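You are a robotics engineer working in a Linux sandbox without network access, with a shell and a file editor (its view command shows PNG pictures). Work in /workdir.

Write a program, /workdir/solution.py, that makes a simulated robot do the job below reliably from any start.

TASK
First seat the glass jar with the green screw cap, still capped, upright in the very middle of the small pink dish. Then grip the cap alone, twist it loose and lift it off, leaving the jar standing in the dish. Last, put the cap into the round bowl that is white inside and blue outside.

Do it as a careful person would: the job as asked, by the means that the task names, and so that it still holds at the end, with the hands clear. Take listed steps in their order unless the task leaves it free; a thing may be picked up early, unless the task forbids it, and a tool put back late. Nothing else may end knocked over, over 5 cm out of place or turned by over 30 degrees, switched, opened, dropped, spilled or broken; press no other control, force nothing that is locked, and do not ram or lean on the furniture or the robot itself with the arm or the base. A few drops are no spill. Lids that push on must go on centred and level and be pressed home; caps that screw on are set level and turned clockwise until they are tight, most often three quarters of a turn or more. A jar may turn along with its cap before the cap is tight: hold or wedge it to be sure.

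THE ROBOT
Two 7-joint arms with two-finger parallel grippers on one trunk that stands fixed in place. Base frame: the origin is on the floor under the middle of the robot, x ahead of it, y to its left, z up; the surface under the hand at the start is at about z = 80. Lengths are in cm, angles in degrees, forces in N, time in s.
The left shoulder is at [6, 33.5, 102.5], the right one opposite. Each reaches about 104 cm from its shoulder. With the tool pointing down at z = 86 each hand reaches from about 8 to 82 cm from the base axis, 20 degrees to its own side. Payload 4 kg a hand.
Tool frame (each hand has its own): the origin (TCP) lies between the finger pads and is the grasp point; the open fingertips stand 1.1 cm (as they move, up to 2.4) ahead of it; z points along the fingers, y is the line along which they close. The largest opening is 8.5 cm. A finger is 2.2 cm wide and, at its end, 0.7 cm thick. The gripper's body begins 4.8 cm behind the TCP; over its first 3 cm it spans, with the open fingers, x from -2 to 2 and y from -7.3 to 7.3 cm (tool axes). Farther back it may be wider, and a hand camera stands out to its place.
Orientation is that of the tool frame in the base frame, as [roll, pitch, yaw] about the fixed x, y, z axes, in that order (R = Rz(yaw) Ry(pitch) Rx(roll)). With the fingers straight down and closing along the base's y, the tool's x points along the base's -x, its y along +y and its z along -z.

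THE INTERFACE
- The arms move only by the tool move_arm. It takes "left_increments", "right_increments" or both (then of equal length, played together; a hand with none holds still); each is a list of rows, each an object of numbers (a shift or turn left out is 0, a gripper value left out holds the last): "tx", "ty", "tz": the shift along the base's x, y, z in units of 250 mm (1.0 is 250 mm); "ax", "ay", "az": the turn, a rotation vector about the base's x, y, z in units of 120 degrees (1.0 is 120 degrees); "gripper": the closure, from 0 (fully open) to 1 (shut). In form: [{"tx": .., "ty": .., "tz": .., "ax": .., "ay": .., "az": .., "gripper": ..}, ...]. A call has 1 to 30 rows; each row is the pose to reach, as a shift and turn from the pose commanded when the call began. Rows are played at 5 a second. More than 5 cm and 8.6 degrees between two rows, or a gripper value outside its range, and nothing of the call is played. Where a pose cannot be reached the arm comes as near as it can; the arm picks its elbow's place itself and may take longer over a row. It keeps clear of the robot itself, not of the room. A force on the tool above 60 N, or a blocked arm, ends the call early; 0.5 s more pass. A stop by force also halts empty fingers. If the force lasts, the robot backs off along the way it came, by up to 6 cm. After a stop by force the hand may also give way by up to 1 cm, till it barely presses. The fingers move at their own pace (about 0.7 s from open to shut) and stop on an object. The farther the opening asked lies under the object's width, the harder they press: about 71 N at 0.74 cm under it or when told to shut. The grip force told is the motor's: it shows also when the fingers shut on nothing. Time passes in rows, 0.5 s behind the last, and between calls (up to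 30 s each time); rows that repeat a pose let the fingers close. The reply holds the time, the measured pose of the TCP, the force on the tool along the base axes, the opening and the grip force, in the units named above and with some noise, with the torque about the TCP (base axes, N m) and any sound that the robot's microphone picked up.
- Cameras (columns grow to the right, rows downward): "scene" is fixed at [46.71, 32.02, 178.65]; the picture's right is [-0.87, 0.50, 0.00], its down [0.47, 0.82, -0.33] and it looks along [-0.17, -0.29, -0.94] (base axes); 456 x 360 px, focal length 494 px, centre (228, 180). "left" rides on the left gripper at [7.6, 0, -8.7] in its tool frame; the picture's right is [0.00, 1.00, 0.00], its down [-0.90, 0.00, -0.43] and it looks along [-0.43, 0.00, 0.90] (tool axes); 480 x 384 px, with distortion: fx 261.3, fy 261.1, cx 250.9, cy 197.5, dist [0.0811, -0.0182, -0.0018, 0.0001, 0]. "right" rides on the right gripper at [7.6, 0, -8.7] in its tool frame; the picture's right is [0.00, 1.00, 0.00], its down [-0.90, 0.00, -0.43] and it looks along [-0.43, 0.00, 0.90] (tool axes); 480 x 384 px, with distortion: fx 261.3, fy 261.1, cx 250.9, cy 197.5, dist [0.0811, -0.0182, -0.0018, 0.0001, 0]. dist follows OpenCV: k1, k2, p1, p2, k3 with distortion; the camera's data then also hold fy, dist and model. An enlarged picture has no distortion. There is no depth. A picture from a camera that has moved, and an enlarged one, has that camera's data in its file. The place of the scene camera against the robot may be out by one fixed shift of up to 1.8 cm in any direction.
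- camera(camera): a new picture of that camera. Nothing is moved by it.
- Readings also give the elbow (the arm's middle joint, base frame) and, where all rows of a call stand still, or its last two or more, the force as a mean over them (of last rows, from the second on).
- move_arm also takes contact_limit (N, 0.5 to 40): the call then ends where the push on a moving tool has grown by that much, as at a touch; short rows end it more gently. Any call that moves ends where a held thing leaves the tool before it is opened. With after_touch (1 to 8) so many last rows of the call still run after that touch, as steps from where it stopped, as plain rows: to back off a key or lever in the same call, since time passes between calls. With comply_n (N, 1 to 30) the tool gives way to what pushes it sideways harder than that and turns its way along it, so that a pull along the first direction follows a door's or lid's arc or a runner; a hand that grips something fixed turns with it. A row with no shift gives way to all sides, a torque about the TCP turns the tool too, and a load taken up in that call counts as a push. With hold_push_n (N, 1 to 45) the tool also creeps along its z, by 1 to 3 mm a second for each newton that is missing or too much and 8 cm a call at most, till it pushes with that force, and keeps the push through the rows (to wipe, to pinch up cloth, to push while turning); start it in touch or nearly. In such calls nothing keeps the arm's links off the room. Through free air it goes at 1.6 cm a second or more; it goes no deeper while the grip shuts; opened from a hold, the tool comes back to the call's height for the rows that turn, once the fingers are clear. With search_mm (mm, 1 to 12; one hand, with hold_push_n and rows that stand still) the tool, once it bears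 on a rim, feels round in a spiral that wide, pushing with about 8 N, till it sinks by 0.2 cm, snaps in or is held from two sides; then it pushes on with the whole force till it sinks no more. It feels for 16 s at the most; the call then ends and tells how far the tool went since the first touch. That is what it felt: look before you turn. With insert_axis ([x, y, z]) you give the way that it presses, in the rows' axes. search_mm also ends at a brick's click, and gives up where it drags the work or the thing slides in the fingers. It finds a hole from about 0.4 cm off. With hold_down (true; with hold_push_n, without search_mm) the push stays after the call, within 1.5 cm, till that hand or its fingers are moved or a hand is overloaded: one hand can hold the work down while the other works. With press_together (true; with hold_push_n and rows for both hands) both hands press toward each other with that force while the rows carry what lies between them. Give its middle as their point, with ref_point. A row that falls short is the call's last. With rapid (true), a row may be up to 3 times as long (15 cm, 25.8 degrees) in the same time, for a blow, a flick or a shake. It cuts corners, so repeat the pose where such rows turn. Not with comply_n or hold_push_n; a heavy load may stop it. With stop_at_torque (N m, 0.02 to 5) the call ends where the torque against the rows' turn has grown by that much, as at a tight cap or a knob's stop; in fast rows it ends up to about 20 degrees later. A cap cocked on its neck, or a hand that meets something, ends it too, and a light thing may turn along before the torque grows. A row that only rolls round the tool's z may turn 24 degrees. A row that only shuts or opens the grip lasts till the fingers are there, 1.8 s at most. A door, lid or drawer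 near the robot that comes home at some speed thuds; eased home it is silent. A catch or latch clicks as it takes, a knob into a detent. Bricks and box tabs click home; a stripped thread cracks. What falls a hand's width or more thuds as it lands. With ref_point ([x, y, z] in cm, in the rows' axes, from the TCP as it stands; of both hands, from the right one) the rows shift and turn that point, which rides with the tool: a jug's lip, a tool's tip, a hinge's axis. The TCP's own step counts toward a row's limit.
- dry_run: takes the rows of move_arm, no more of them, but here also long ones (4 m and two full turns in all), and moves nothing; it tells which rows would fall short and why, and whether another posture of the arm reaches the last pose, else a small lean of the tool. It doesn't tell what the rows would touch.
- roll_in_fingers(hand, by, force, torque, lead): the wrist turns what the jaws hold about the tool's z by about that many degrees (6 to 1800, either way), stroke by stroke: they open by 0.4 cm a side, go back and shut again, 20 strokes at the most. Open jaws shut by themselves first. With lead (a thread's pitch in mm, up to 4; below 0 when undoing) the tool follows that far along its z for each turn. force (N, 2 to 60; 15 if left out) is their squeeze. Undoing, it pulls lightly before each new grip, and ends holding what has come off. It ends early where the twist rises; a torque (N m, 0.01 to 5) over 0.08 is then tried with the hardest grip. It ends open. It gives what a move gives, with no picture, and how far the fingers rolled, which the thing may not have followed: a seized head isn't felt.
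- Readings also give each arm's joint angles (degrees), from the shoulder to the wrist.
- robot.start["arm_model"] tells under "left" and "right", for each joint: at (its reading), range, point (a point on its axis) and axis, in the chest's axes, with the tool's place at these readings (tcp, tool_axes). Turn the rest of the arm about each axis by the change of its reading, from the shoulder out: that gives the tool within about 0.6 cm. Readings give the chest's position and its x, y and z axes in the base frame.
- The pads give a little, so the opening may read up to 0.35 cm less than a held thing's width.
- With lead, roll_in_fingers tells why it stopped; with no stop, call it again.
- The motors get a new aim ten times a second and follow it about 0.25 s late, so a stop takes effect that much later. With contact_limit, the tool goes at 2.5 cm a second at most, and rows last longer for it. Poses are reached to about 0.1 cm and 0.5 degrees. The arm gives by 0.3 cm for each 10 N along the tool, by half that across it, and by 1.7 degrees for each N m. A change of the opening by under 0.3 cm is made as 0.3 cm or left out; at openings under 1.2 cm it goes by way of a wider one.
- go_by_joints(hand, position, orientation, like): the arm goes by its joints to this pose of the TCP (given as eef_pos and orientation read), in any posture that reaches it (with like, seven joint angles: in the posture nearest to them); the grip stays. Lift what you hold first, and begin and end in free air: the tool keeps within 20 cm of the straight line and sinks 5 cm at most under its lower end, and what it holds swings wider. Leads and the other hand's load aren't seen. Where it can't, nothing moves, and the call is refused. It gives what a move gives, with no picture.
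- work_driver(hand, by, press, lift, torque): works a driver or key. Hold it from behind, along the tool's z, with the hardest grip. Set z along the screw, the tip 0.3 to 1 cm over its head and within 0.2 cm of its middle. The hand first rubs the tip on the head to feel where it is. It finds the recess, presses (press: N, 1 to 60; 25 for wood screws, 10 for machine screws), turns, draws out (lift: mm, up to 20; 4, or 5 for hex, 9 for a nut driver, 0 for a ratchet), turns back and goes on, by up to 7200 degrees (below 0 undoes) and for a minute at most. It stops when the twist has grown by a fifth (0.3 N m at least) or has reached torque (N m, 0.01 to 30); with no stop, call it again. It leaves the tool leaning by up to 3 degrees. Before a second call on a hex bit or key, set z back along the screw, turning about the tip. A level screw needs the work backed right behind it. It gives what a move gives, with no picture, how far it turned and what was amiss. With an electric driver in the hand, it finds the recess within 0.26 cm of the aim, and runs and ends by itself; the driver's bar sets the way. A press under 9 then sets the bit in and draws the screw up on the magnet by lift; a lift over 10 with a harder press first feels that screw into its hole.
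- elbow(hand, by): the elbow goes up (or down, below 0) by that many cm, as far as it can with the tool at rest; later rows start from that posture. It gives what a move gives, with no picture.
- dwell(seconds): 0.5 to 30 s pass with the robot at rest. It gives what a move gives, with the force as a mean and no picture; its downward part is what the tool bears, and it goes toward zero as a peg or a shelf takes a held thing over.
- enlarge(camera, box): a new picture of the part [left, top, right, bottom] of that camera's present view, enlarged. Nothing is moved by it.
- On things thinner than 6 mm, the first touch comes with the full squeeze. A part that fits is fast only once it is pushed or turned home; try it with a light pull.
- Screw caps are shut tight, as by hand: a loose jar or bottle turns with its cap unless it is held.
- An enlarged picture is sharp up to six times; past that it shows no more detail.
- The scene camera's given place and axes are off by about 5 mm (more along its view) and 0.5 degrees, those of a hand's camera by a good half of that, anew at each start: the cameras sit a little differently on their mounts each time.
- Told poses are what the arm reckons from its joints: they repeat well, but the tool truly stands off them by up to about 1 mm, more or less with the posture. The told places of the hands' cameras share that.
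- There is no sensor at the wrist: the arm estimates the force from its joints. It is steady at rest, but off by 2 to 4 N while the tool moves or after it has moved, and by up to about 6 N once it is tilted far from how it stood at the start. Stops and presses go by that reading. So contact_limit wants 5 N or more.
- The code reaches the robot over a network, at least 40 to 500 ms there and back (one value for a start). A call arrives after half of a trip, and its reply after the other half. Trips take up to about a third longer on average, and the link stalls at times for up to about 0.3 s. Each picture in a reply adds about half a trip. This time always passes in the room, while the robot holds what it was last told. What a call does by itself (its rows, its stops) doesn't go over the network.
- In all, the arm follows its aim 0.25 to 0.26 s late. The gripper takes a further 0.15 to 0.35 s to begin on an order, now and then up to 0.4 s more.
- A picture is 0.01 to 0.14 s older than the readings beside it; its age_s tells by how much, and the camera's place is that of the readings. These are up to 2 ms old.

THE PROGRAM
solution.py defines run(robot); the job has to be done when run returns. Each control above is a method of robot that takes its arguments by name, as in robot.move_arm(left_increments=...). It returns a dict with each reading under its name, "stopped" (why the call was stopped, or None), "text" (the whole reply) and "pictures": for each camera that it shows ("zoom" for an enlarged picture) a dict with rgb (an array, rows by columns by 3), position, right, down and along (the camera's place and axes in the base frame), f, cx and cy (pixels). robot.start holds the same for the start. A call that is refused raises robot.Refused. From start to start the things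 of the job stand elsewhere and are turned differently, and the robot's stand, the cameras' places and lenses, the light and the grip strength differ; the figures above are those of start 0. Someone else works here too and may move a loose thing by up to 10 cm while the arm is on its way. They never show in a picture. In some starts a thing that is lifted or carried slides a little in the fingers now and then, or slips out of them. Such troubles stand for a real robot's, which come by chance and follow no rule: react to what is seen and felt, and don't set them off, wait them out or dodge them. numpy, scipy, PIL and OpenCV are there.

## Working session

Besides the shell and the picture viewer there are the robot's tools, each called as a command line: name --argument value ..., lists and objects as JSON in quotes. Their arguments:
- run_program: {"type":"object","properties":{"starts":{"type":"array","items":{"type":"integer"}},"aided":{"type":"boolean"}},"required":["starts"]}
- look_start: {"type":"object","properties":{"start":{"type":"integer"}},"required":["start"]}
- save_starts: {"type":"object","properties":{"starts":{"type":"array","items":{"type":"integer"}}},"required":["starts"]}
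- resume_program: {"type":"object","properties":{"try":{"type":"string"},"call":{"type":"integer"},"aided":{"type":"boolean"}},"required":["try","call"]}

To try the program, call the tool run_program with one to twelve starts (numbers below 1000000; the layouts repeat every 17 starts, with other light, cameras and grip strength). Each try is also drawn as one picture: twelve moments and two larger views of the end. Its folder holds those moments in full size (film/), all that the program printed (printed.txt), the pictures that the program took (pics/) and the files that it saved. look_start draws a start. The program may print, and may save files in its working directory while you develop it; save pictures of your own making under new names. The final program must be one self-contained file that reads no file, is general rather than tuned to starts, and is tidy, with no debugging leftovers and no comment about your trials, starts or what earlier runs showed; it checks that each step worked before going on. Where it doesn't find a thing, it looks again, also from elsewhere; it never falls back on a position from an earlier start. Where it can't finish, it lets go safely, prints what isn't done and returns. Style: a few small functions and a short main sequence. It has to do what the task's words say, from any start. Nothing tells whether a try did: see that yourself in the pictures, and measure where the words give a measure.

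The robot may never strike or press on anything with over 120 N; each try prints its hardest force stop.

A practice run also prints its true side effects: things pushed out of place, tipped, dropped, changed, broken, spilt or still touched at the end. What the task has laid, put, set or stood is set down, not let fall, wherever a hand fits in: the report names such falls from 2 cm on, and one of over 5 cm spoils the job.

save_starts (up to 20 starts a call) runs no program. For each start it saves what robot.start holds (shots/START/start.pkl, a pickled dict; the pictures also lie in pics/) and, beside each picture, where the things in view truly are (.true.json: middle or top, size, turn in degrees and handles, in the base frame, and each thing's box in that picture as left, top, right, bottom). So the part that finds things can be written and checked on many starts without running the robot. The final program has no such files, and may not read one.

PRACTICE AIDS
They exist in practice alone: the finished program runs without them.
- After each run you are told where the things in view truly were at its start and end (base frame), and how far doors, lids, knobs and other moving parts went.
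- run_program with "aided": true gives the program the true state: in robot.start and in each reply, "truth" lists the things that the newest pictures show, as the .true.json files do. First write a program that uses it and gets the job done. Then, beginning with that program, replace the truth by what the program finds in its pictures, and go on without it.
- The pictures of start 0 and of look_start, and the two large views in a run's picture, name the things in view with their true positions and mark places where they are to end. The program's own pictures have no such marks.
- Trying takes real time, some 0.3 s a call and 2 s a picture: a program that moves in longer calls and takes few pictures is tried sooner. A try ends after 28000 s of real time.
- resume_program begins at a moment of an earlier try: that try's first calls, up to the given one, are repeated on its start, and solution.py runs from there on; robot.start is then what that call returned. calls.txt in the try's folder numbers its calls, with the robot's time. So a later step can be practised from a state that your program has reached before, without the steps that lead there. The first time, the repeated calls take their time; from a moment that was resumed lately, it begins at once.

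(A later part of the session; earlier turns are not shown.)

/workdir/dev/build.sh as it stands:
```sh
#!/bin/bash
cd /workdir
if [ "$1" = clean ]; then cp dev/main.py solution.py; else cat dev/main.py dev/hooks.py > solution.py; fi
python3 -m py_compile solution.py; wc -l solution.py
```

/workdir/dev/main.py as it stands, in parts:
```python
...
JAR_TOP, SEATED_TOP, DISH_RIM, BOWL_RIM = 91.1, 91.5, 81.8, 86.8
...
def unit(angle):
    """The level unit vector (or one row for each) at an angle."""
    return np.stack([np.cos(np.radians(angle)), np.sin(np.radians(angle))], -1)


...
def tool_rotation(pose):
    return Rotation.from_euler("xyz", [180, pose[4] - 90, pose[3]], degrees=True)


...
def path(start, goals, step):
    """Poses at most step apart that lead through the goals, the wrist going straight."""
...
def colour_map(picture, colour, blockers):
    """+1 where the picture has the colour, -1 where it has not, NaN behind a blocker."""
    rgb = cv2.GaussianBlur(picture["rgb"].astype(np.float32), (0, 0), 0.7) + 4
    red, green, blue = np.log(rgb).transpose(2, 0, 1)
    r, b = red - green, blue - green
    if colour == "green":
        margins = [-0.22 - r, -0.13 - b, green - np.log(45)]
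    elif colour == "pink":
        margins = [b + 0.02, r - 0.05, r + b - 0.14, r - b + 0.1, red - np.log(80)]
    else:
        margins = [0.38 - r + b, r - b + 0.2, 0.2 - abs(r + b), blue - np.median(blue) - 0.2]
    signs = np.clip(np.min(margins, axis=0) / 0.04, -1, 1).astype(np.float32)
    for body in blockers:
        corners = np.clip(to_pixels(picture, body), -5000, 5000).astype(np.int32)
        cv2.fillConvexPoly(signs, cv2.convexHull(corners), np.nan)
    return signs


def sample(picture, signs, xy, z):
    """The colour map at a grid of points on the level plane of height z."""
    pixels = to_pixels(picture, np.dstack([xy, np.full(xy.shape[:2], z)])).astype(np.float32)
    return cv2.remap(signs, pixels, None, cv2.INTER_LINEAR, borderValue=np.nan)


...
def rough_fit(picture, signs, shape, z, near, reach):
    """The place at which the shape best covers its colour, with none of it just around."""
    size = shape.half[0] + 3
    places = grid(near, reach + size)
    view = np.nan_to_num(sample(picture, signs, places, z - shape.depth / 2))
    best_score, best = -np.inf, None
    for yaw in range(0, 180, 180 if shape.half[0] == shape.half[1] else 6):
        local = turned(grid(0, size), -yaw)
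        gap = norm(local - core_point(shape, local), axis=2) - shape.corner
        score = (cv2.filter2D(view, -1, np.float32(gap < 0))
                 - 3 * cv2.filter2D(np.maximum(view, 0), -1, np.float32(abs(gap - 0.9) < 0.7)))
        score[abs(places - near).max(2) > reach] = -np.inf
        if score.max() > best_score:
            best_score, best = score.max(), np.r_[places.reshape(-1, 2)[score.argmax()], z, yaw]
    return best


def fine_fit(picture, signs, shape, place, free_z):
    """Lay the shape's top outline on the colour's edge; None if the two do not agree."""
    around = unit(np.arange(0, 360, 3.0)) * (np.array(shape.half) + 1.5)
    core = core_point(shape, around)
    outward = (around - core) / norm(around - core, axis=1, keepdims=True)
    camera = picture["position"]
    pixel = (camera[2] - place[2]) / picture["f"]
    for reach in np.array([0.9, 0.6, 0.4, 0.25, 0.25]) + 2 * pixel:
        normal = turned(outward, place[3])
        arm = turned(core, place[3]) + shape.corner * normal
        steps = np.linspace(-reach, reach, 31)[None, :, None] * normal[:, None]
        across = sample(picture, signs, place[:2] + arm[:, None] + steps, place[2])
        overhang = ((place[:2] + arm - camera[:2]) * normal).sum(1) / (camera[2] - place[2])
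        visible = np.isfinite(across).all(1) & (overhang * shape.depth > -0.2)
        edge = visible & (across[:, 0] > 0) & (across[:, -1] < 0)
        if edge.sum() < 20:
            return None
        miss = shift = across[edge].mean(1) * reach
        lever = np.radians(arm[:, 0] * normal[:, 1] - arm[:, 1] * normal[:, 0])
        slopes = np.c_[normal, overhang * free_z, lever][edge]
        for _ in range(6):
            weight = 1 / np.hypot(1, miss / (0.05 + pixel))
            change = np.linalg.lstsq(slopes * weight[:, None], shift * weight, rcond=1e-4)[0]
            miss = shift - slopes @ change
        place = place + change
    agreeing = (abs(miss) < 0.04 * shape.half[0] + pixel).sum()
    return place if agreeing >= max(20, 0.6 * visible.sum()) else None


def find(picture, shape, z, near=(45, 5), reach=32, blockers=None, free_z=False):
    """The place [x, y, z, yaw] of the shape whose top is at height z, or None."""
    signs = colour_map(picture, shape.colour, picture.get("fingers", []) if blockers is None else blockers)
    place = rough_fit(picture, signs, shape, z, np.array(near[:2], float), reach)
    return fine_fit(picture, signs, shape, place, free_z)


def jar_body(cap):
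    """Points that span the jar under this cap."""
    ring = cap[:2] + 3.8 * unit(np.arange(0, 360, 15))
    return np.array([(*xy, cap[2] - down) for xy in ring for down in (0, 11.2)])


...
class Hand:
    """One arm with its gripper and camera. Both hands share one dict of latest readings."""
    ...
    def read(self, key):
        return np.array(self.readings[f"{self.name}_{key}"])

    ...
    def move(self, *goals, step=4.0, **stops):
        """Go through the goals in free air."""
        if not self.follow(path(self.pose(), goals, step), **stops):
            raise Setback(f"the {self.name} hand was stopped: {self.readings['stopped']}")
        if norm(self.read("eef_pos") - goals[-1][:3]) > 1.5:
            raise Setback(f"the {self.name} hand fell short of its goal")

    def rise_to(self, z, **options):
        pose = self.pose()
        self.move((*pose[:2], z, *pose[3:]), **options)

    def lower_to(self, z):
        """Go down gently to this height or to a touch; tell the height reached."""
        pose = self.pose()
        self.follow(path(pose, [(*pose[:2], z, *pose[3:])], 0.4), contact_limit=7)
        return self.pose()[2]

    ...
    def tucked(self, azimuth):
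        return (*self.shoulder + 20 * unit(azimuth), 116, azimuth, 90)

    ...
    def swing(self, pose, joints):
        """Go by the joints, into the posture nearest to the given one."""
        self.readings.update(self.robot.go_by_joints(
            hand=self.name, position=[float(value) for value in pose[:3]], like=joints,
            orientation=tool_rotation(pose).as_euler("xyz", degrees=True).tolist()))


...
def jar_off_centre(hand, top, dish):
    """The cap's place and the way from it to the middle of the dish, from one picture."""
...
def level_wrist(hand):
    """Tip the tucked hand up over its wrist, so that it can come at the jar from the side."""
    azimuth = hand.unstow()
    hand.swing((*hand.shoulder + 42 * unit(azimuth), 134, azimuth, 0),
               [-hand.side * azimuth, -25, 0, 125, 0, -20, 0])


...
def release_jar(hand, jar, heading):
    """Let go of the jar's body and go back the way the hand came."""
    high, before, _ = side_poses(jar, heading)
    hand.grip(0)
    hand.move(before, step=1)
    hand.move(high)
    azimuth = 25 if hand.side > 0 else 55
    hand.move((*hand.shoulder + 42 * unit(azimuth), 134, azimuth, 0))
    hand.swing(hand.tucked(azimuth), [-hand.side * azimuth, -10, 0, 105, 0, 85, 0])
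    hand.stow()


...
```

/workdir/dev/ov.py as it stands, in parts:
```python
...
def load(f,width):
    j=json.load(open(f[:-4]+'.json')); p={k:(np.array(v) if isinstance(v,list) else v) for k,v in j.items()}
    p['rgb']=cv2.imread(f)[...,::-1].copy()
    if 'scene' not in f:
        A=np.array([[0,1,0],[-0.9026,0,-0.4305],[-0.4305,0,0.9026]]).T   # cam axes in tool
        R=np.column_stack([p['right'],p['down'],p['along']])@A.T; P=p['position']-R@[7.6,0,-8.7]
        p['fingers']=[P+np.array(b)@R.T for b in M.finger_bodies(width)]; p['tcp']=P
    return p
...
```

View /workdir/dev/a.png

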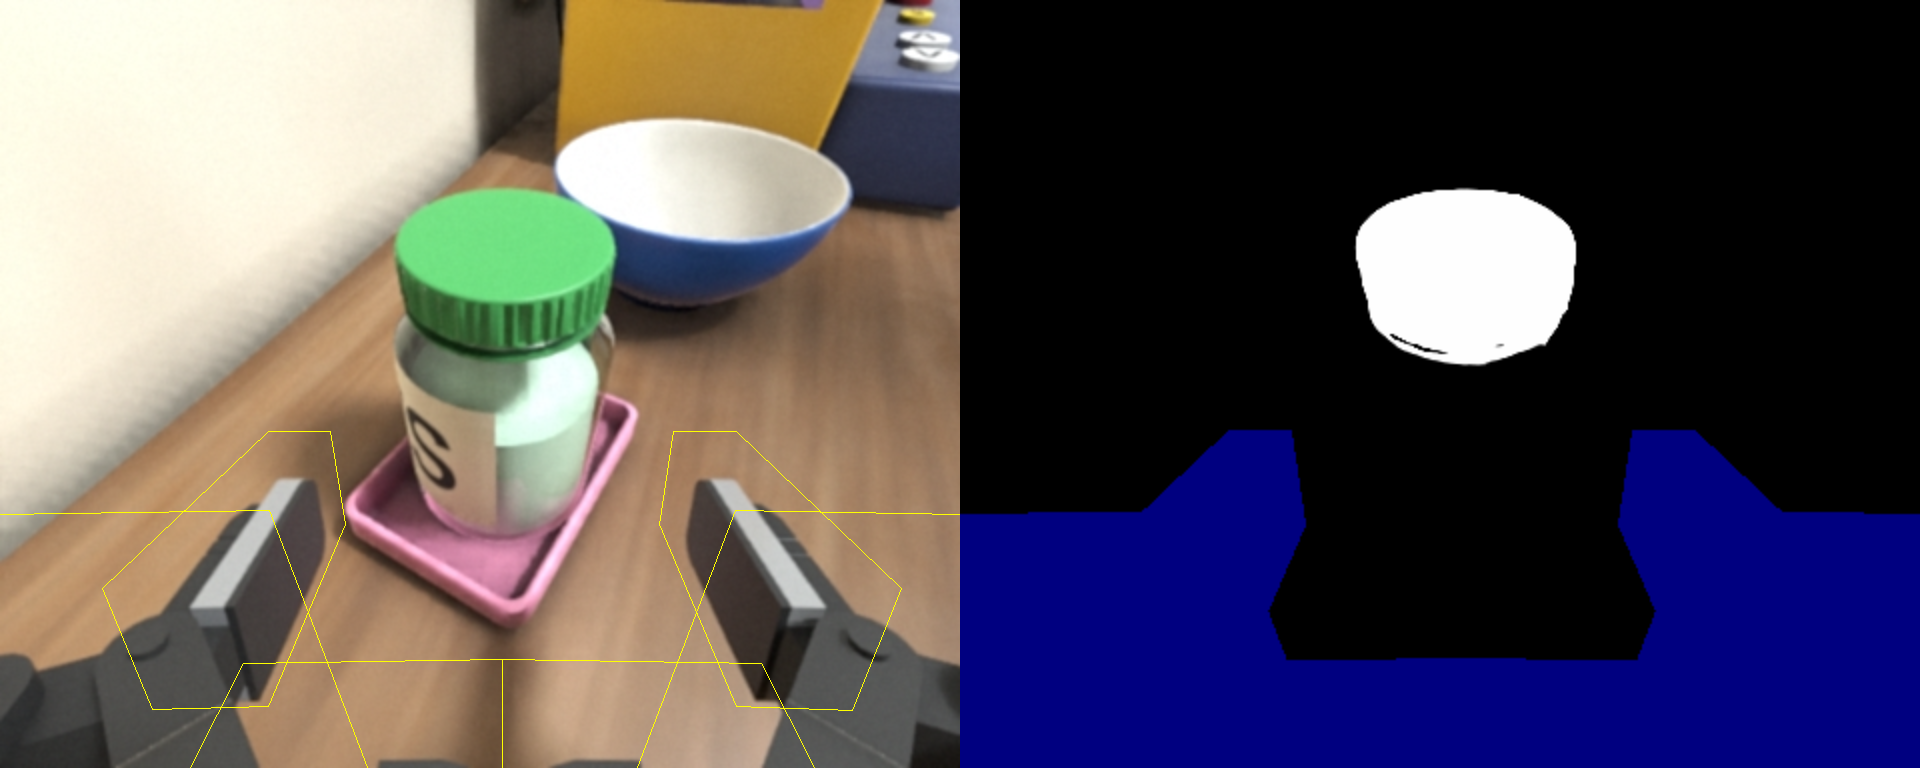

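```bash
cd /workdir; python3 - <<'E'
s=open('dev/main.py').read()
s=s.replace('''    view = np.nan_to_num(sample(picture, signs, places, z - shape.depth / 2))
''','''    view = np.nan_to_num(np.fmin(*(sample(picture, signs, places, z - down) for down in (0, shape.depth))))
''')
s=s.replace('''    pixel = (camera[2] - place[2]) / picture["f"]
''','''    pixel = norm(camera - place[:3]) / picture["f"]
''')
s=s.replace('''    for _ in range(6):
        pose = hand.pose()
        _, way = jar_off_centre(hand, pose[2] - 0.3, dish)
        if norm(way) < 0.08:
            if hand.lower_to(SEATED_TOP - 1) < SEATED_TOP + 1:
                return
            way = np.zeros(2)
        hand.move(pose + np.r_[way, 0, 0, 0], step=1)
''','''    for _ in range(6):
        pose = hand.pose()
        _, way = jar_off_centre(hand, pose[2] - 0.3, dish)
        hand.move((*pose[:2] + way, pose[2], pose[3], 90), step=1)
        if norm(way) < 0.3:
            if hand.lower_to(SEATED_TOP - 1) < SEATED_TOP + 1:
                return
            hand.rise_to(pose[2], step=1)
''')
s=s.replace('''            orientation=tool_rotation(pose).as_euler("xyz", degrees=True).tolist()))''','''            orientation=[180.0, float(pose[4] - 90), float(pose[3])]))''')
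s=s.replace('''    hand.swing((*hand.shoulder + 42 * unit(azimuth), 134, azimuth, 0),''','''    hand.swing((*hand.shoulder + 42 * unit(azimuth), 139, azimuth, -10),''')
s=s.replace('''    hand.move((*hand.shoulder + 42 * unit(azimuth), 134, azimuth, 0))''','''    hand.move((*hand.shoulder + 42 * unit(azimuth), 139, azimuth, -10))''')
open('dev/main.py','w').write(s)
E
python3 - <<'E'
import sys; sys.path.insert(0,'/workdir/dev')
from ov import *; np.set_printoptions(precision=2,suppress=True)
import glob
p=load(sorted(glob.glob(f'/workdir/runs/011_start1/pics/*_left.png'))[-1],8.5)
print(M.find(p,M.CAP,91.5,(53,4.7),12),M.find(p,M.CAP,91.5,(53,4.7),12,free_z=True))
E
dev/build.sh
```

```text
[52.83  4.78 91.5  -0.  ] [52.92  4.58 91.4  -0.  ]
578 solution.py
```

run_program --starts '[0,1]' --aided true

```text
start 0: the program ran to its end; ended at 61 s after 37 calls; force stops 0; side effects: none; picture: runs/012_start0/film.png
truly, at the start (base frame, cm): mint jar middle [30.1, 22.6, 85.4], turned -1.0 degrees; jewellery dish top [60.3, 15.0, 80.3], turned 35.0 degrees; lid middle [30.1, 22.6, 90.4], turned -1.0 degrees; cereal bowl top [36.3, 5.8, 80.8], turned 25.0 degrees; cereal bowl middle [36.3, 5.8, 83.4], turned 25.0 degrees; calculator seven key middle [43.7, 43.1, 82.4], slid to -0.0 (shut 0.0, open 0.2); calculator four key middle [40.5, 43.1, 82.4], slid to -0.0 (shut 0.0, open 0.2); calculator eight key middle [43.7, 39.7, 82.4], slid to -0.0 (shut 0.0, open 0.2); calculator one key middle [37.3, 43.1, 82.4], slid to -0.0 (shut 0.0, open 0.2); calculator five key middle [40.5, 39.7, 82.4], slid to -0.0 (shut 0.0, open 0.2); cased card middle [54.0, 57.0, 80.3], turned -84.0 degrees; calculator two key middle [37.3, 39.7, 82.4],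 slid to -0.0 (shut 0.0, open 0.2); calculator clear key middle [34.1, 43.1, 82.4], slid to -0.0 (shut 0.0, open 0.2); calculator nine key middle [43.7, 36.3, 82.4], slid to -0.0 (shut 0.0, open 0.2); calculator middle [42.0, 38.0, 81.1], turned -90.0 degrees; cased card middle [37.0, 58.0, 80.3], turned -98.0 degrees
truly, at the end (base frame, cm): mint jar middle [60.6, 15.2, 85.8], turned 28.0 degrees; lid middle [60.6, 15.2, 90.8], turned 28.0 degrees; cereal bowl top [36.3, 5.8, 80.8], turned 25.0 degrees; jewellery dish middle [60.3, 15.0, 80.9], turned 35.0 degrees; calculator divide key middle [43.7, 32.9, 82.4], slid to -0.0 (shut 0.0, open 0.2); cereal bowl middle [36.3, 5.8, 83.4], turned 25.0 degrees; calculator times key middle [40.5, 32.9, 82.4], slid to -0.0 (shut 0.0, open 0.2); arcade game right button middle [38.5, -36.5, 88.2], slid to -0.0 (shut 0.0, open 0.3); arcade game left button middle [38.5, -32.0, 88.2], slid to -0.0 (shut 0.0, open 0.3); arcade game start button middle [38.5, -44.0, 88.2], slid to -0.0 (shut 0.0, open 0.3); arcade game middle [47.5, -42.0, 101.3], turned -90.0 degrees; calculator six key middle [40.5, 36.3, 82.4], slid to -0.0 (shut 0.0, open 0.2); calculator minus key middle [37.3, 32.9, 82.4], slid to -0.0 (shut 0.0, open 0.2); calculator middle [42.0, 38.0, 81.1], turned -90.0 degrees; arcade game fire button middle [38.5, -51.5, 88.2], slid to -0.0 (shut 0.0, open 0.3); calculator three key middle [37.3, 36.3, 82.4], slid to -0.0 (shut 0.0, open 0.2)
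truly, parts that move: calculator seven key slides from 0 (shut) to 2 (open) mm: -0 at the start, -0 to -0 on the way, -0 at the end; calculator four key slides from 0 (shut) to 2 (open) mm: -0 at the start, -0 to -0 on the way, -0 at the end; calculator eight key slides from 0 (shut) to 2 (open) mm: -0 at the start, -0 to -0 on the way, -0 at the end; calculator one key slides from 0 (shut) to 2 (open) mm: -0 at the start, -0 to -0 on the way, -0 at the end; calculator five key slides from 0 (shut) to 2 (open) mm: -0 at the start, -0 to -0 on the way, -0 at the end; calculator two key slides from 0 (shut) to 2 (open) mm: -0 at the start, -0 to -0 on the way, -0 at the end; calculator clear key slides from 0 (shut) to 2 (open) mm: -0 at the start, -0 to -0 on the way, -0 at the end; calculator nine key slides from 0 (shut) to 2 (open) mm: -0 at the start, -0 to -0 on the way, -0 at the end
Not done: the jar is not in the middle of the dish

start 1: the program ran to its end; ended at 49 s after 29 calls; force stops 0; side effects: none; picture: runs/012_start1/film.png
truly, at the start (base frame, cm): mint jar middle [34.4, 5.2, 85.4], turned 2.0 degrees; jewellery dish top [53.0, 4.7, 80.3], turned 82.0 degrees; lid middle [34.4, 5.2, 90.4], turned 2.0 degrees; cereal bowl top [49.7, -13.5, 80.8], turned -149.0 degrees; arcade game left button middle [38.5, -32.0, 88.2], slid to -0.0 (shut 0.0, open 0.3); cereal bowl middle [49.7, -13.5, 83.4], turned -149.0 degrees; arcade game middle [47.5, -42.0, 101.3], turned -90.0 degrees; arcade game right button middle [38.5, -36.5, 88.2], slid to -0.0 (shut 0.0, open 0.3); calculator divide key middle [43.7, 32.9, 82.4], slid to -0.0 (shut 0.0, open 0.2); calculator times key middle [40.5, 32.9, 82.4], slid to -0.0 (shut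 0.0, open 0.2); calculator nine key middle [43.7, 36.3, 82.4], slid to -0.0 (shut 0.0, open 0.2); calculator six key middle [40.5, 36.3, 82.4], slid to -0.0 (shut 0.0, open 0.2); calculator minus key middle [37.3, 32.9, 82.4], slid to -0.0 (shut 0.0, open 0.2); calculator eight key middle [43.7, 39.7, 82.4], slid to -0.0 (shut 0.0, open 0.2); calculator three key middle [37.3, 36.3, 82.4], slid to -0.0 (shut 0.0, open 0.2); calculator plus key middle [34.1, 32.9, 82.4], slid to -0.0 (shut 0.0, open 0.2)
truly, at the end (base frame, cm): mint jar middle [44.8, 5.3, 85.6], turned 43.0 degrees; jewellery dish top [53.0, 4.7, 80.3], turned 82.0 degrees; lid middle [45.2, 5.6, 90.6], turned 43.0 degrees; cereal bowl top [49.7, -13.5, 80.8], turned -149.0 degrees; jewellery dish middle [53.0, 4.7, 80.9], turned 82.0 degrees; cereal bowl middle [49.7, -13.5, 83.4], turned -149.0 degrees; arcade game right button middle [38.5, -36.5, 88.2], slid to -0.0 (shut 0.0, open 0.3); calculator divide key middle [43.7, 32.9, 82.4], slid to -0.0 (shut 0.0, open 0.2); arcade game left button middle [38.5, -32.0, 88.2], slid to -0.0 (shut 0.0, open 0.3); calculator times key middle [40.5, 32.9, 82.4], slid to -0.0 (shut 0.0, open 0.2); arcade game start button middle [38.5, -44.0, 88.2], slid to -0.0 (shut 0.0, open 0.3); calculator minus key middle [37.3, 32.9, 82.4], slid to -0.0 (shut 0.0, open 0.2); arcade game middle [47.5, -42.0, 101.3], turned -90.0 degrees; calculator plus key middle [34.1, 32.9, 82.4], slid to -0.0 (shut 0.0, open 0.2); arcade game fire button middle [38.5, -51.5, 88.2], slid to -0.0 (shut 0.0, open 0.3); calculator nine key middle [43.7, 36.3, 82.4], slid to -0.0 (shut 0.0, open 0.2)
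truly, parts that move: arcade game left button slides from 0 (shut) to 3 (open) mm: -0 at the start, -0 to -0 on the way, -0 at the end; arcade game right button slides from 0 (shut) to 3 (open) mm: -0 at the start, -0 to -0 on the way, -0 at the end; calculator divide key slides from 0 (shut) to 2 (open) mm: -0 at the start, -0 to -0 on the way, -0 at the end; calculator times key slides from 0 (shut) to 2 (open) mm: -0 at the start, -0 to -0 on the way, -0 at the end; calculator nine key slides from 0 (shut) to 2 (open) mm: -0 at the start, -0 to -0 on the way, -0 at the end; calculator six key slides from 0 (shut) to 2 (open) mm: -0 at the start, -0 to -0 on the way, -0 at the end; calculator minus key slides from 0 (shut) to 2 (open) mm: -0 at the start, -0 to -0 on the way, -0 at the end; calculator eight key slides from 0 (shut) to 2 (open) mm: -0 at the start, -0 to -0 on the way, -0 at the end
Not done: the left hand was stopped: stopped in row 16 (left hand): the held thing left the tool; the commanded pose is now the measured one
```

```bash
cd /workdir; sed -n '/^SET_JAR/,$p' runs/012_start0/log.txt | cut -c1-200; echo; sed -n '/^GRIP_CAP/,$p' runs/012_start1/log.txt | cut -c1-420 | tail -7; python3 dev/ov.py $(ls runs/012_start0/pics/*left.png | tail -2 | head -1) 6.07 pink $(ls runs/012_start0/pics/*left.png | tail -1) 8.5 pink
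```

```text
SET_JAR_IN_DISH left [60.12 15.3  81.8  35.02]
  #30 cam left TRUE jar [60.1, 15.3, 88.7] y28.0 t0 | lid [60.1, 15.3, 93.7] y28.0 t0 | dish [60.3, 15.0, 80.9] y35.0 t0 | bowl [36.3, 5.8, 83.4] y25.0 t0
     find cap 94.44 -> [60.07 15.28 94.38 -0.  ]
     find dish 81.8 -> [60.37 15.   81.8  33.87]
  #31 move l 1 t 54.8 [60.43, 15.01, 94.77] [179.9, 0.0, -145.2] F [0.5, -0.7, -3.9] Tz -0.19 w 6.07 q [40, 45, 47, 67, -32, 80, 148] e [30, 14, 132]  
  #32 cam left TRUE jar [60.4, 15.0, 88.7] y28.0 t0 | lid [60.4, 15.0, 93.7] y28.0 t0 | dish [60.3, 15.0, 80.9] y35.0 t0 | bowl [36.3, 5.8, 83.4] y25.0 t0
     find cap 94.47 -> [60.33 14.93 94.42 -0.  ]
     find dish 81.8 -> [60.44 15.14 81.8  34.96]
  #33 move l 1 t 56.0 [60.55, 15.22, 94.75] [179.9, 0.0, -145.2] F [-0.9, -0.2, -3.1] Tz -0.11 w 6.07 q [40, 45, 47, 67, -32, 80, 148] e [30, 14, 132]  
  #34 move l 11 t 58.7 [60.56, 15.23, 91.86] [-179.7, 0.2, -145.2] F [0.0, 0.4, -2.7] Tz 0.14 w 6.07 q [40, 47, 46, 71, -33, 75, 150] e [30, 14, 131] stopped in row 10 (left hand): the force on the to
  #35 move l 1 t 59.9 [60.51, 15.29, 91.91] [-179.7, 0.2, -145.2] F [0.6, 0.6, -0.4] Tz 0.1 w 8.51 q [40, 47, 46, 71, -33, 75, 150] e [30, 13, 131]  
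  #36 move l 2 t 61.0 [60.55, 15.23, 96.95] [-180.0, 0.1, -145.2] F [-0.6, -0.2, -1.1] Tz 0.16 w 8.51 q [39, 44, 46, 65, -30, 82, 147] e [29, 15, 132]  
  #37 cam left TRUE jar [60.6, 15.2, 85.8] y28.0 t0 | lid [60.6, 15.2, 90.8] y28.0 t0 | dish [60.3, 15.0, 80.9] y35.0 t0 | bowl [36.3, 5.8, 83.4] y25.0 t0
     find cap 91.5 -> [60.57 15.19 91.5   0.  ]
     find dish 81.8 -> [60.23 14.98 81.8  35.71]
!! SETBACK in seat_jar the jar is not in the middle of the dish

     find cap 91.1 -> [34.34  5.22 91.1  -0.  ]
  #27 move l 1 t 44.4 [34.46, 5.23, 91.42] [180.0, 0.1, -175.1] F [-0.4, -0.7, 1.3] Tz -0.12 w 6.04 q [4, 34, -60, 106, 34, 60, 97] e [29, 32, 138]  
  #28 move l 4 t 45.7 [34.45, 5.23, 94.67] [180.0, 0.1, -175.1] F [-1.1, -0.5, -1.5] Tz -0.25 w 6.04 q [2, 32, -63, 103, 31, 65, 100] e [28, 33, 138]  
CARRY left [52.73  4.62 81.8  82.48] -97.51622800721384 [ 50.9  -13.28  86.8   -0.  ]
  #29 move l 20 t 49.2 [46.17, 4.8, 94.68] [179.8, 0.1, -125.5] F [-0.6, -0.6, 0.6] Tz -0.04 w 3.8 q [8, 37, -46, 85, 28, 70, 67] e [31, 30, 136] stopped in row 16 (left hand): the held thing left the tool; the commanded pose is now the measured one 
!! SETBACK in carry the left hand was stopped: stopped in row 16 (left hand): the held thing left the tool; the commanded pose is now the measured one
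!! SETBACK in seat_jar the left hand was stopped: stopped in row 16 (left hand): the held thing left the tool; the commanded pose is now the measured one
```

View /workdir/dev/a.png

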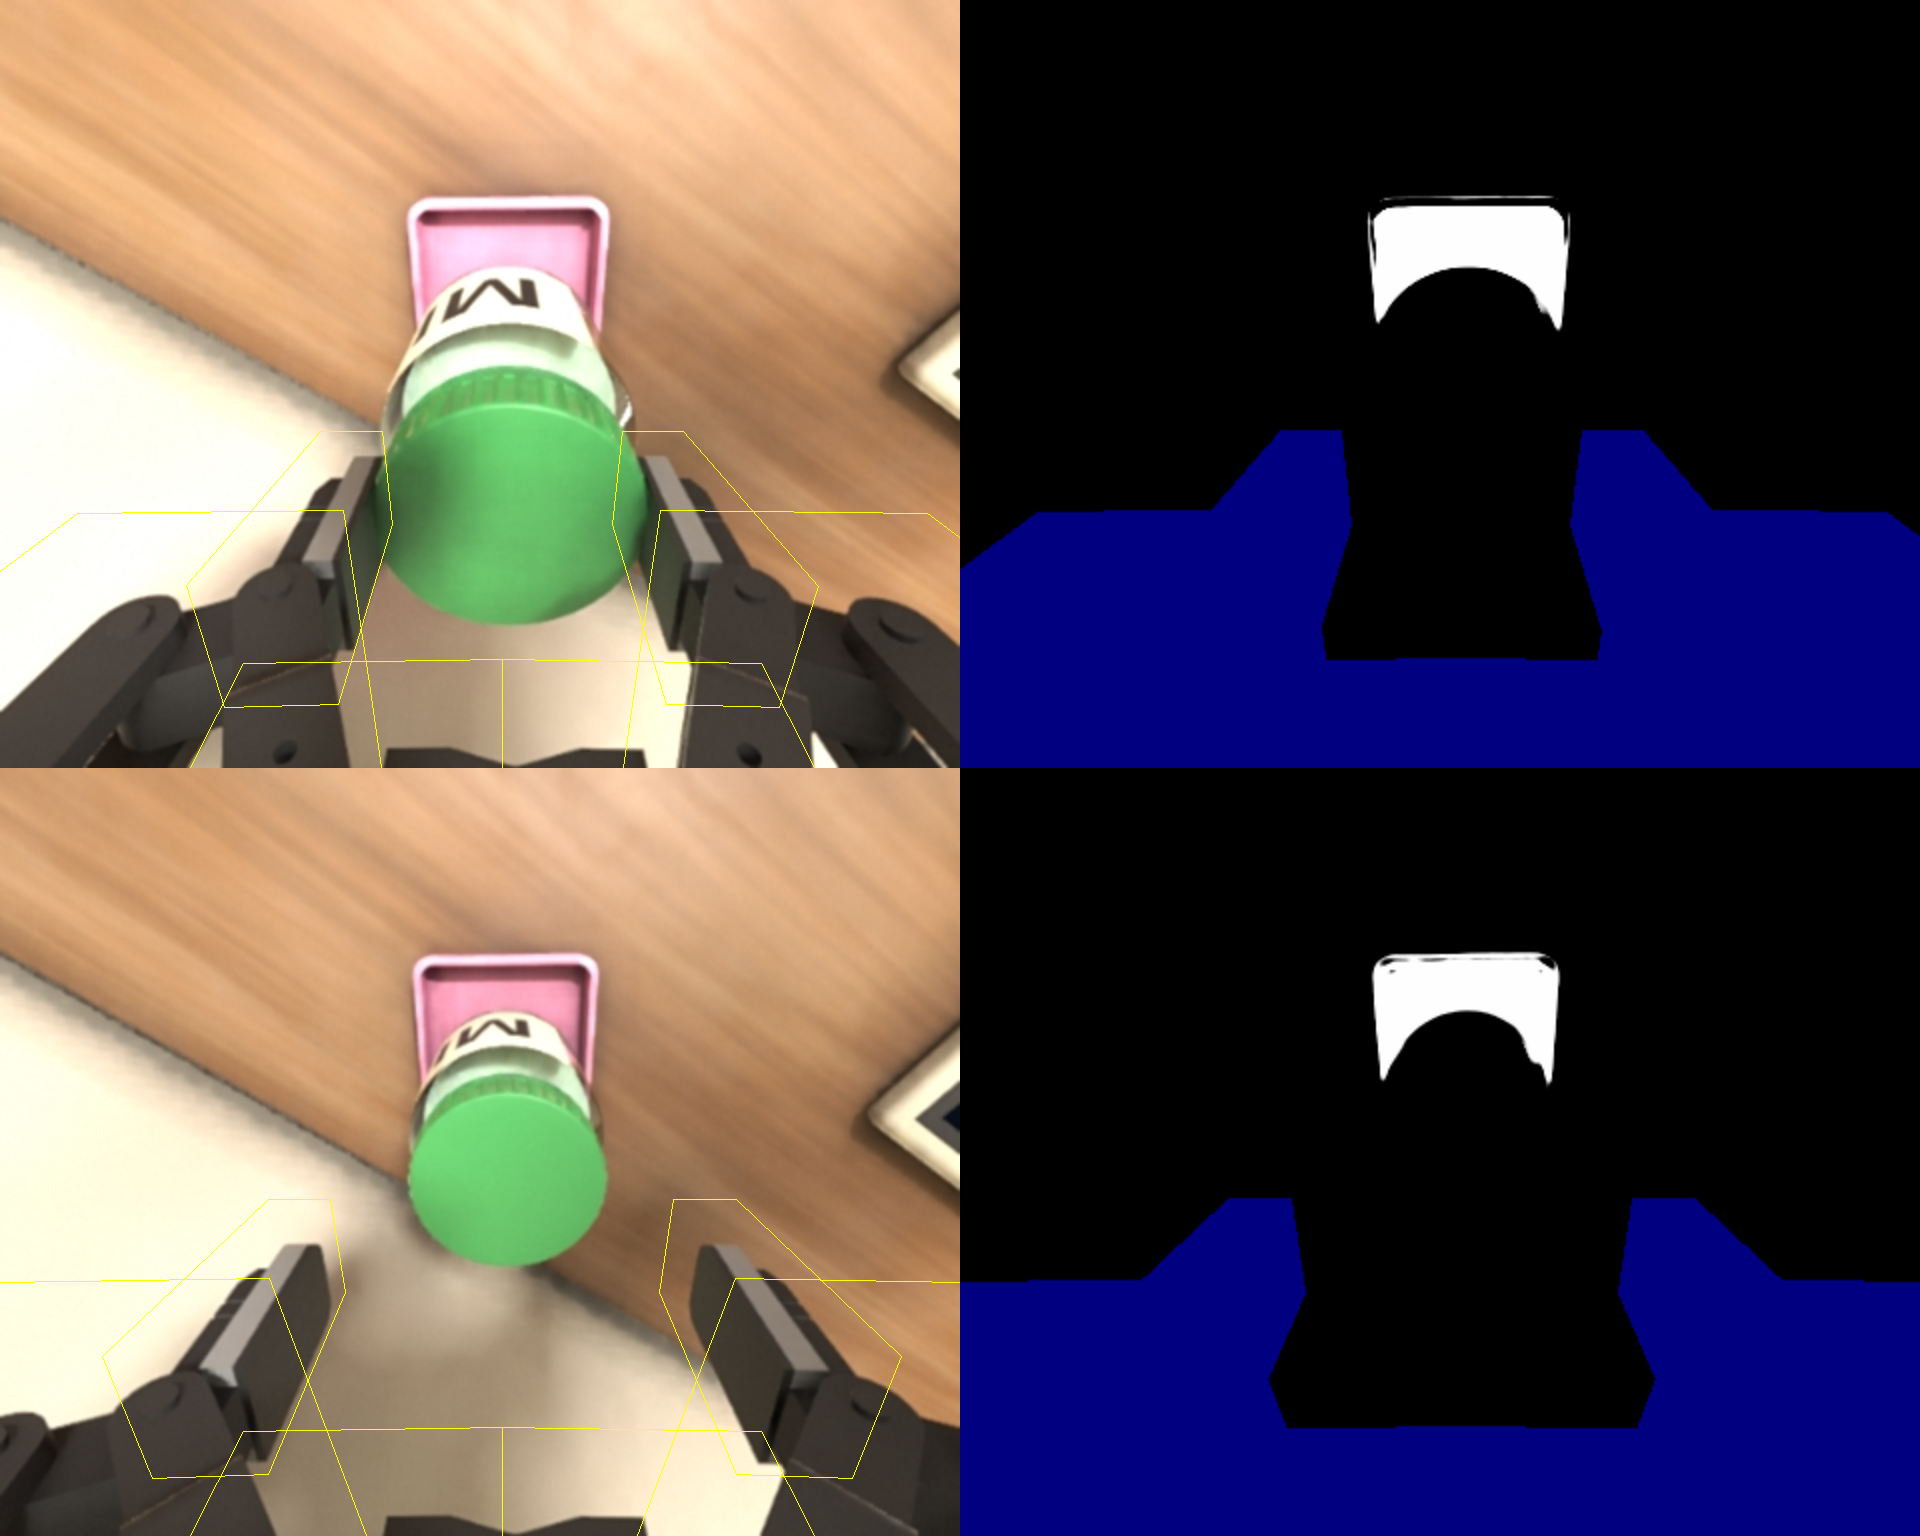

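```bash
cd /workdir; python3 - <<'E'
import cv2,glob,numpy as np
f=sorted(glob.glob('/workdir/runs/012_start0/pics/*_left.png'))[-2]
im=cv2.imread(f)[...,::-1]
print(im[94:110,255].tolist()); print(im[125,200:215].tolist())
s=open('dev/main.py').read()
s=s.replace('''    signs = np.clip(np.min(margins, axis=0) / 0.04, -1, 1).astype(np.float32)
''','''    signs = np.clip(np.min(margins, axis=0) / 0.04, -1, 1).astype(np.float32)
    if colour == "pink":   # the dish's rim may shine white
        glare = np.clip((rgb.min(2) - 200) / 20, -1, 1)
        signs = np.maximum(signs, np.minimum(glare, cv2.dilate(signs, np.ones((13, 13)))))
''')
open('dev/main.py','w').write(s)
E
python3 - <<'E'
import sys; sys.path.insert(0,'/workdir/dev')
from ov import *; np.set_printoptions(precision=2,suppress=True)
import glob
for f in sorted(glob.glob(f'/workdir/runs/011_start0/pics/*_left.png'))[-6:]+sorted(glob.glob(f'/workdir/runs/012_start0/pics/*_left.png'))[-3:-1]:
    p=load(f,6.07); c=M.find(p,M.CAP,p['tcp'][2]-.3,p['tcp'],3,[],True); print(p['tcp'],c-np.r_[p['tcp'],0], M.find(p,M.DISH,81.8,p['tcp'],12,p['fingers']+[M.jar_body(c)]))
E
dev/build.sh
```

```text
[[179, 136, 112], [178, 134, 111], [174, 129, 109], [180, 131, 120], [223, 179, 181], [255, 235, 243], [255, 253, 255], [255, 254, 255], [255, 253, 255], [255, 216, 231], [211, 147, 164], [152, 82, 95], [132, 64, 73], [138, 70, 78], [147, 77, 86], [159, 86, 95]]
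[[206, 156, 117], [199, 151, 114], [189, 140, 109], [170, 120, 97], [183, 130, 123], [242, 195, 203], [255, 234, 248], [255, 249, 255], [255, 232, 252], [250, 193, 220], [245, 165, 196], [249, 157, 190], [251, 159, 191], [253, 168, 202], [254, 178, 212]]
[60.07 15.33 94.65] [-0.21  0.07 -0.44 -0.  ] [60.04 15.08 81.8  35.46]
[60.3  15.08 94.59] [-0.21  0.07 -0.44 -0.  ] [60.05 15.07 81.8  35.47]
[60.51 15.25 94.63] [-0.2   0.08 -0.45 -0.  ] [60.05 15.09 81.8  35.13]
[60.29 15.02 94.62] [-0.21  0.07 -0.44 -0.  ] [60.07 15.09 81.8  35.3 ]
[60.33 15.12 94.66] [-0.24  0.05 -0.4  -0.  ] [60.06 15.11 81.8  35.28]
[60.63 15.23 94.58] [-0.19  0.09 -0.45 -0.  ] [60.08 15.09 81.8  35.34]
[60.14 15.34 94.65] [-0.21  0.07 -0.51 -0.  ] [60.02 15.11 81.8  35.15]
[60.4  14.99 94.7 ] [-0.21  0.07 -0.51 -0.  ] [60.06 15.1  81.8  35.14]
581 solution.py
```

run_program --starts '[0,1]' --aided true

```text
start 0: the program ran to its end; ended at 74 s after 41 calls; force stops 0; side effects: none; picture: runs/013_start0/film.png
truly, at the start (base frame, cm): mint jar middle [30.1, 22.6, 85.4], turned -1.0 degrees; jewellery dish top [60.3, 15.0, 80.3], turned 35.0 degrees; lid middle [30.1, 22.6, 90.4], turned -1.0 degrees; cereal bowl top [36.3, 5.8, 80.8], turned 25.0 degrees; cereal bowl middle [36.3, 5.8, 83.4], turned 25.0 degrees; calculator seven key middle [43.7, 43.1, 82.4], slid to -0.0 (shut 0.0, open 0.2); calculator four key middle [40.5, 43.1, 82.4], slid to -0.0 (shut 0.0, open 0.2); calculator eight key middle [43.7, 39.7, 82.4], slid to -0.0 (shut 0.0, open 0.2); calculator one key middle [37.3, 43.1, 82.4], slid to -0.0 (shut 0.0, open 0.2); calculator five key middle [40.5, 39.7, 82.4], slid to -0.0 (shut 0.0, open 0.2); cased card middle [54.0, 57.0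, 80.3], turned -84.0 degrees; calculator two key middle [37.3, 39.7, 82.4], slid to -0.0 (shut 0.0, open 0.2); calculator clear key middle [34.1, 43.1, 82.4], slid to -0.0 (shut 0.0, open 0.2); calculator nine key middle [43.7, 36.3, 82.4], slid to -0.0 (shut 0.0, open 0.2); calculator middle [42.0, 38.0, 81.1], turned -90.0 degrees; cased card middle [37.0, 58.0, 80.3], turned -98.0 degrees
truly, at the end (base frame, cm): mint jar middle [60.4, 15.0, 85.8], turned 28.0 degrees; lid middle [60.4, 15.0, 90.8], turned 28.0 degrees; cereal bowl top [36.3, 5.8, 80.8], turned 25.0 degrees; calculator zero key middle [34.1, 39.7, 82.4], slid to -0.0 (shut 0.0, open 0.2); calculator equals key middle [34.1, 36.3, 82.4], slid to -0.0 (shut 0.0, open 0.2); calculator plus key middle [34.1, 32.9, 82.4], slid to -0.0 (shut 0.0, open 0.2); calculator three key middle [37.3, 36.3, 82.4], slid to -0.0 (shut 0.0, open 0.2); calculator minus key middle [37.3, 32.9, 82.4], slid to -0.0 (shut 0.0, open 0.2); arcade game left button middle [38.5, -32.0, 88.2], slid to -0.0 (shut 0.0, open 0.3); calculator six key middle [40.5, 36.3, 82.4], slid to -0.0 (shut 0.0, open 0.2); calculator times key middle [40.5, 32.9, 82.4], slid to -0.0 (shut 0.0, open 0.2); calculator middle [42.0, 38.0, 81.1], turned -90.0 degrees; arcade game right button middle [38.5, -36.5, 88.2], slid to -0.0 (shut 0.0, open 0.3); calculator divide key middle [43.7, 32.9, 82.4], slid to -0.0 (shut 0.0, open 0.2); arcade game start button middle [38.5, -44.0, 88.2], slid to -0.0 (shut 0.0, open 0.3); cereal bowl middle [36.3, 5.8, 83.4], turned 25.0 degrees
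truly, parts that move: calculator seven key slides from 0 (shut) to 2 (open) mm: -0 at the start, -0 to -0 on the way, -0 at the end; calculator four key slides from 0 (shut) to 2 (open) mm: -0 at the start, -0 to -0 on the way, -0 at the end; calculator eight key slides from 0 (shut) to 2 (open) mm: -0 at the start, -0 to -0 on the way, -0 at the end; calculator one key slides from 0 (shut) to 2 (open) mm: -0 at the start, -0 to -0 on the way, -0 at the end; calculator five key slides from 0 (shut) to 2 (open) mm: -0 at the start, -0 to -0 on the way, -0 at the end; calculator two key slides from 0 (shut) to 2 (open) mm: -0 at the start, -0 to -0 on the way, -0 at the end; calculator clear key slides from 0 (shut) to 2 (open) mm: -0 at the start, -0 to -0 on the way, -0 at the end; calculator nine key slides from 0 (shut) to 2 (open) mm: -0 at the start, -0 to -0 on the way, -0 at the end
Not done: it found no way there; nothing moved

start 1: the program ran to its end; ended at 49 s after 29 calls; force stops 0; side effects: none; picture: runs/013_start1/film.png
truly, at the start (base frame, cm): mint jar middle [34.4, 5.2, 85.4], turned 2.0 degrees; jewellery dish top [53.0, 4.7, 80.3], turned 82.0 degrees; lid middle [34.4, 5.2, 90.4], turned 2.0 degrees; cereal bowl top [49.7, -13.5, 80.8], turned -149.0 degrees; arcade game left button middle [38.5, -32.0, 88.2], slid to -0.0 (shut 0.0, open 0.3); cereal bowl middle [49.7, -13.5, 83.4], turned -149.0 degrees; arcade game middle [47.5, -42.0, 101.3], turned -90.0 degrees; arcade game right button middle [38.5, -36.5, 88.2], slid to -0.0 (shut 0.0, open 0.3); calculator divide key middle [43.7, 32.9, 82.4], slid to -0.0 (shut 0.0, open 0.2); calculator times key middle [40.5, 32.9, 82.4], slid to -0.0 (shut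 0.0, open 0.2); calculator nine key middle [43.7, 36.3, 82.4], slid to -0.0 (shut 0.0, open 0.2); calculator six key middle [40.5, 36.3, 82.4], slid to -0.0 (shut 0.0, open 0.2); calculator minus key middle [37.3, 32.9, 82.4], slid to -0.0 (shut 0.0, open 0.2); calculator eight key middle [43.7, 39.7, 82.4], slid to -0.0 (shut 0.0, open 0.2); calculator three key middle [37.3, 36.3, 82.4], slid to -0.0 (shut 0.0, open 0.2); calculator plus key middle [34.1, 32.9, 82.4], slid to -0.0 (shut 0.0, open 0.2)
truly, at the end (base frame, cm): mint jar middle [42.1, 5.2, 85.4], turned 33.0 degrees; jewellery dish top [53.0, 4.7, 80.3], turned 82.0 degrees; lid middle [42.1, 5.2, 90.4], turned 33.0 degrees; cereal bowl top [49.7, -13.5, 80.8], turned -149.0 degrees; jewellery dish middle [53.0, 4.7, 80.9], turned 82.0 degrees; cereal bowl middle [49.7, -13.5, 83.4], turned -149.0 degrees; arcade game right button middle [38.5, -36.5, 88.2], slid to -0.0 (shut 0.0, open 0.3); calculator divide key middle [43.7, 32.9, 82.4], slid to -0.0 (shut 0.0, open 0.2); calculator times key middle [40.5, 32.9, 82.4], slid to -0.0 (shut 0.0, open 0.2); arcade game left button middle [38.5, -32.0, 88.2], slid to -0.0 (shut 0.0, open 0.3); arcade game start button middle [38.5, -44.0, 88.2], slid to -0.0 (shut 0.0, open 0.3); calculator minus key middle [37.3, 32.9, 82.4], slid to -0.0 (shut 0.0, open 0.2); arcade game middle [47.5, -42.0, 101.3], turned -90.0 degrees; calculator plus key middle [34.1, 32.9, 82.4], slid to -0.0 (shut 0.0, open 0.2); arcade game fire button middle [38.5, -51.5, 88.2], slid to -0.0 (shut 0.0, open 0.3); calculator nine key middle [43.7, 36.3, 82.4], slid to -0.0 (shut 0.0, open 0.2)
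truly, parts that move: arcade game left button slides from 0 (shut) to 3 (open) mm: -0 at the start, -0 to -0 on the way, -0 at the end; arcade game right button slides from 0 (shut) to 3 (open) mm: -0 at the start, -0 to -0 on the way, -0 at the end; calculator divide key slides from 0 (shut) to 2 (open) mm: -0 at the start, -0 to -0 on the way, -0 at the end; calculator times key slides from 0 (shut) to 2 (open) mm: -0 at the start, -0 to -0 on the way, -0 at the end; calculator nine key slides from 0 (shut) to 2 (open) mm: -0 at the start, -0 to -0 on the way, -0 at the end; calculator six key slides from 0 (shut) to 2 (open) mm: -0 at the start, -0 to -0 on the way, -0 at the end; calculator minus key slides from 0 (shut) to 2 (open) mm: -0 at the start, -0 to -0 on the way, -0 at the end; calculator eight key slides from 0 (shut) to 2 (open) mm: -0 at the start, -0 to -0 on the way, -0 at the end
Not done: the left hand was stopped: stopped in row 13 (left hand): the held thing left the tool; the commanded pose is now the measured one
```

```bash
cd /workdir; tail -8 runs/013_start0/log.txt | cut -c1-260; grep -h "go_by\|#4 " runs/00*/printed.txt | head; grep -n "go(" runs/00[2-8]*/solution.py | grep -v def; cat runs/002_start13/printed.txt | cut -c1-330 | head -20
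```

```text
  #37 cam left TRUE jar [60.4, 15.0, 85.8] y28.0 t0 | lid [60.4, 15.0, 90.8] y28.0 t0 | dish [60.3, 15.0, 80.9] y35.0 t0 | bowl [36.3, 5.8, 83.4] y25.0 t0
     find cap 91.5 -> [60.43 14.97 91.5   0.  ]
     find dish 81.8 -> [60.22 14.96 81.8  35.05]
  #38 move l 20 t 65.7 [24.72, 23.98, 113.34] [179.8, 0.0, -88.3] F [-1.2, 0.5, 0.5] Tz 0.01 w 8.51 q [75, -20, 31, 103, 10, 94, 44] e [3, 46, 142]  
  #39 move l 20 t 70.4 [24.04, 41.99, 116.05] [179.4, 0.3, 25.0] F [0.4, -0.5, 1.7] Tz 0.14 w 8.51 q [33, -22, 34, 99, 12, 100, -24] e [-7, 42, 142]  
HOLD_JAR right [60.43 14.97] 44
  #40 move r 15 t 74.0 [17.41, -17.11, 115.95] [179.8, 0.3, 55.2] F [0.9, -1.3, 0.3] Tz -0.02 w 8.51 q [40, -16, -9, 98, -2, 98, 6] e [-2, -41, 143]  
  #41 REFUSED go_by_joints it found no way there; nothing moved
runs/003_start4/solution.py:50:    r = b.go('left', [43.8, 22, 118], tool_rot(-90, 3)); print(r['text'])
runs/004_start4/solution.py:51:    r = b.go('left', [43.8, 22, 118], tool_rot(-90, 3)); print(r['text'])cat: runs/002_start13/printed.txt: No such file or directory
```

```bash
cd /workdir; cat dev/main.py > solution.py; cat >> solution.py <<'E'
def run(robot):
    readings = dict(robot.start); readings.update(robot.dwell(seconds=0.5))
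    left, right = hands = [Hand(robot, name, readings) for name in ("left", "right")]
    h = right
    for az, r, z, dip, j6 in [(55,42,134,0,-10),(55,42,137,-6,-16),(55,46,134,0,-20),(55,50,124,10,-15),(45,42,139,-10,-20),(55,42,139,-10,-20),(55,50,128,0,-20),(55,52,120,15,-15)]:
        h.move(h.tucked(az))
        try:
            h.swing((*h.shoulder + r * unit(az), z, az, dip), [az, -25, 0, 125, 0, j6, 0])
            print(az, r, z, dip, 'ok', readings['t'], h.read('joint angles'))
            h.swing(h.tucked(az), [az, -10, 0, 105, 0, 85, 0]); print('   back', readings['t'], h.read('joint angles'))
        except robot.Refused as e:
            print(az, r, z, dip, e, h.read('joint angles'))
E
```

```text
(no output)
```

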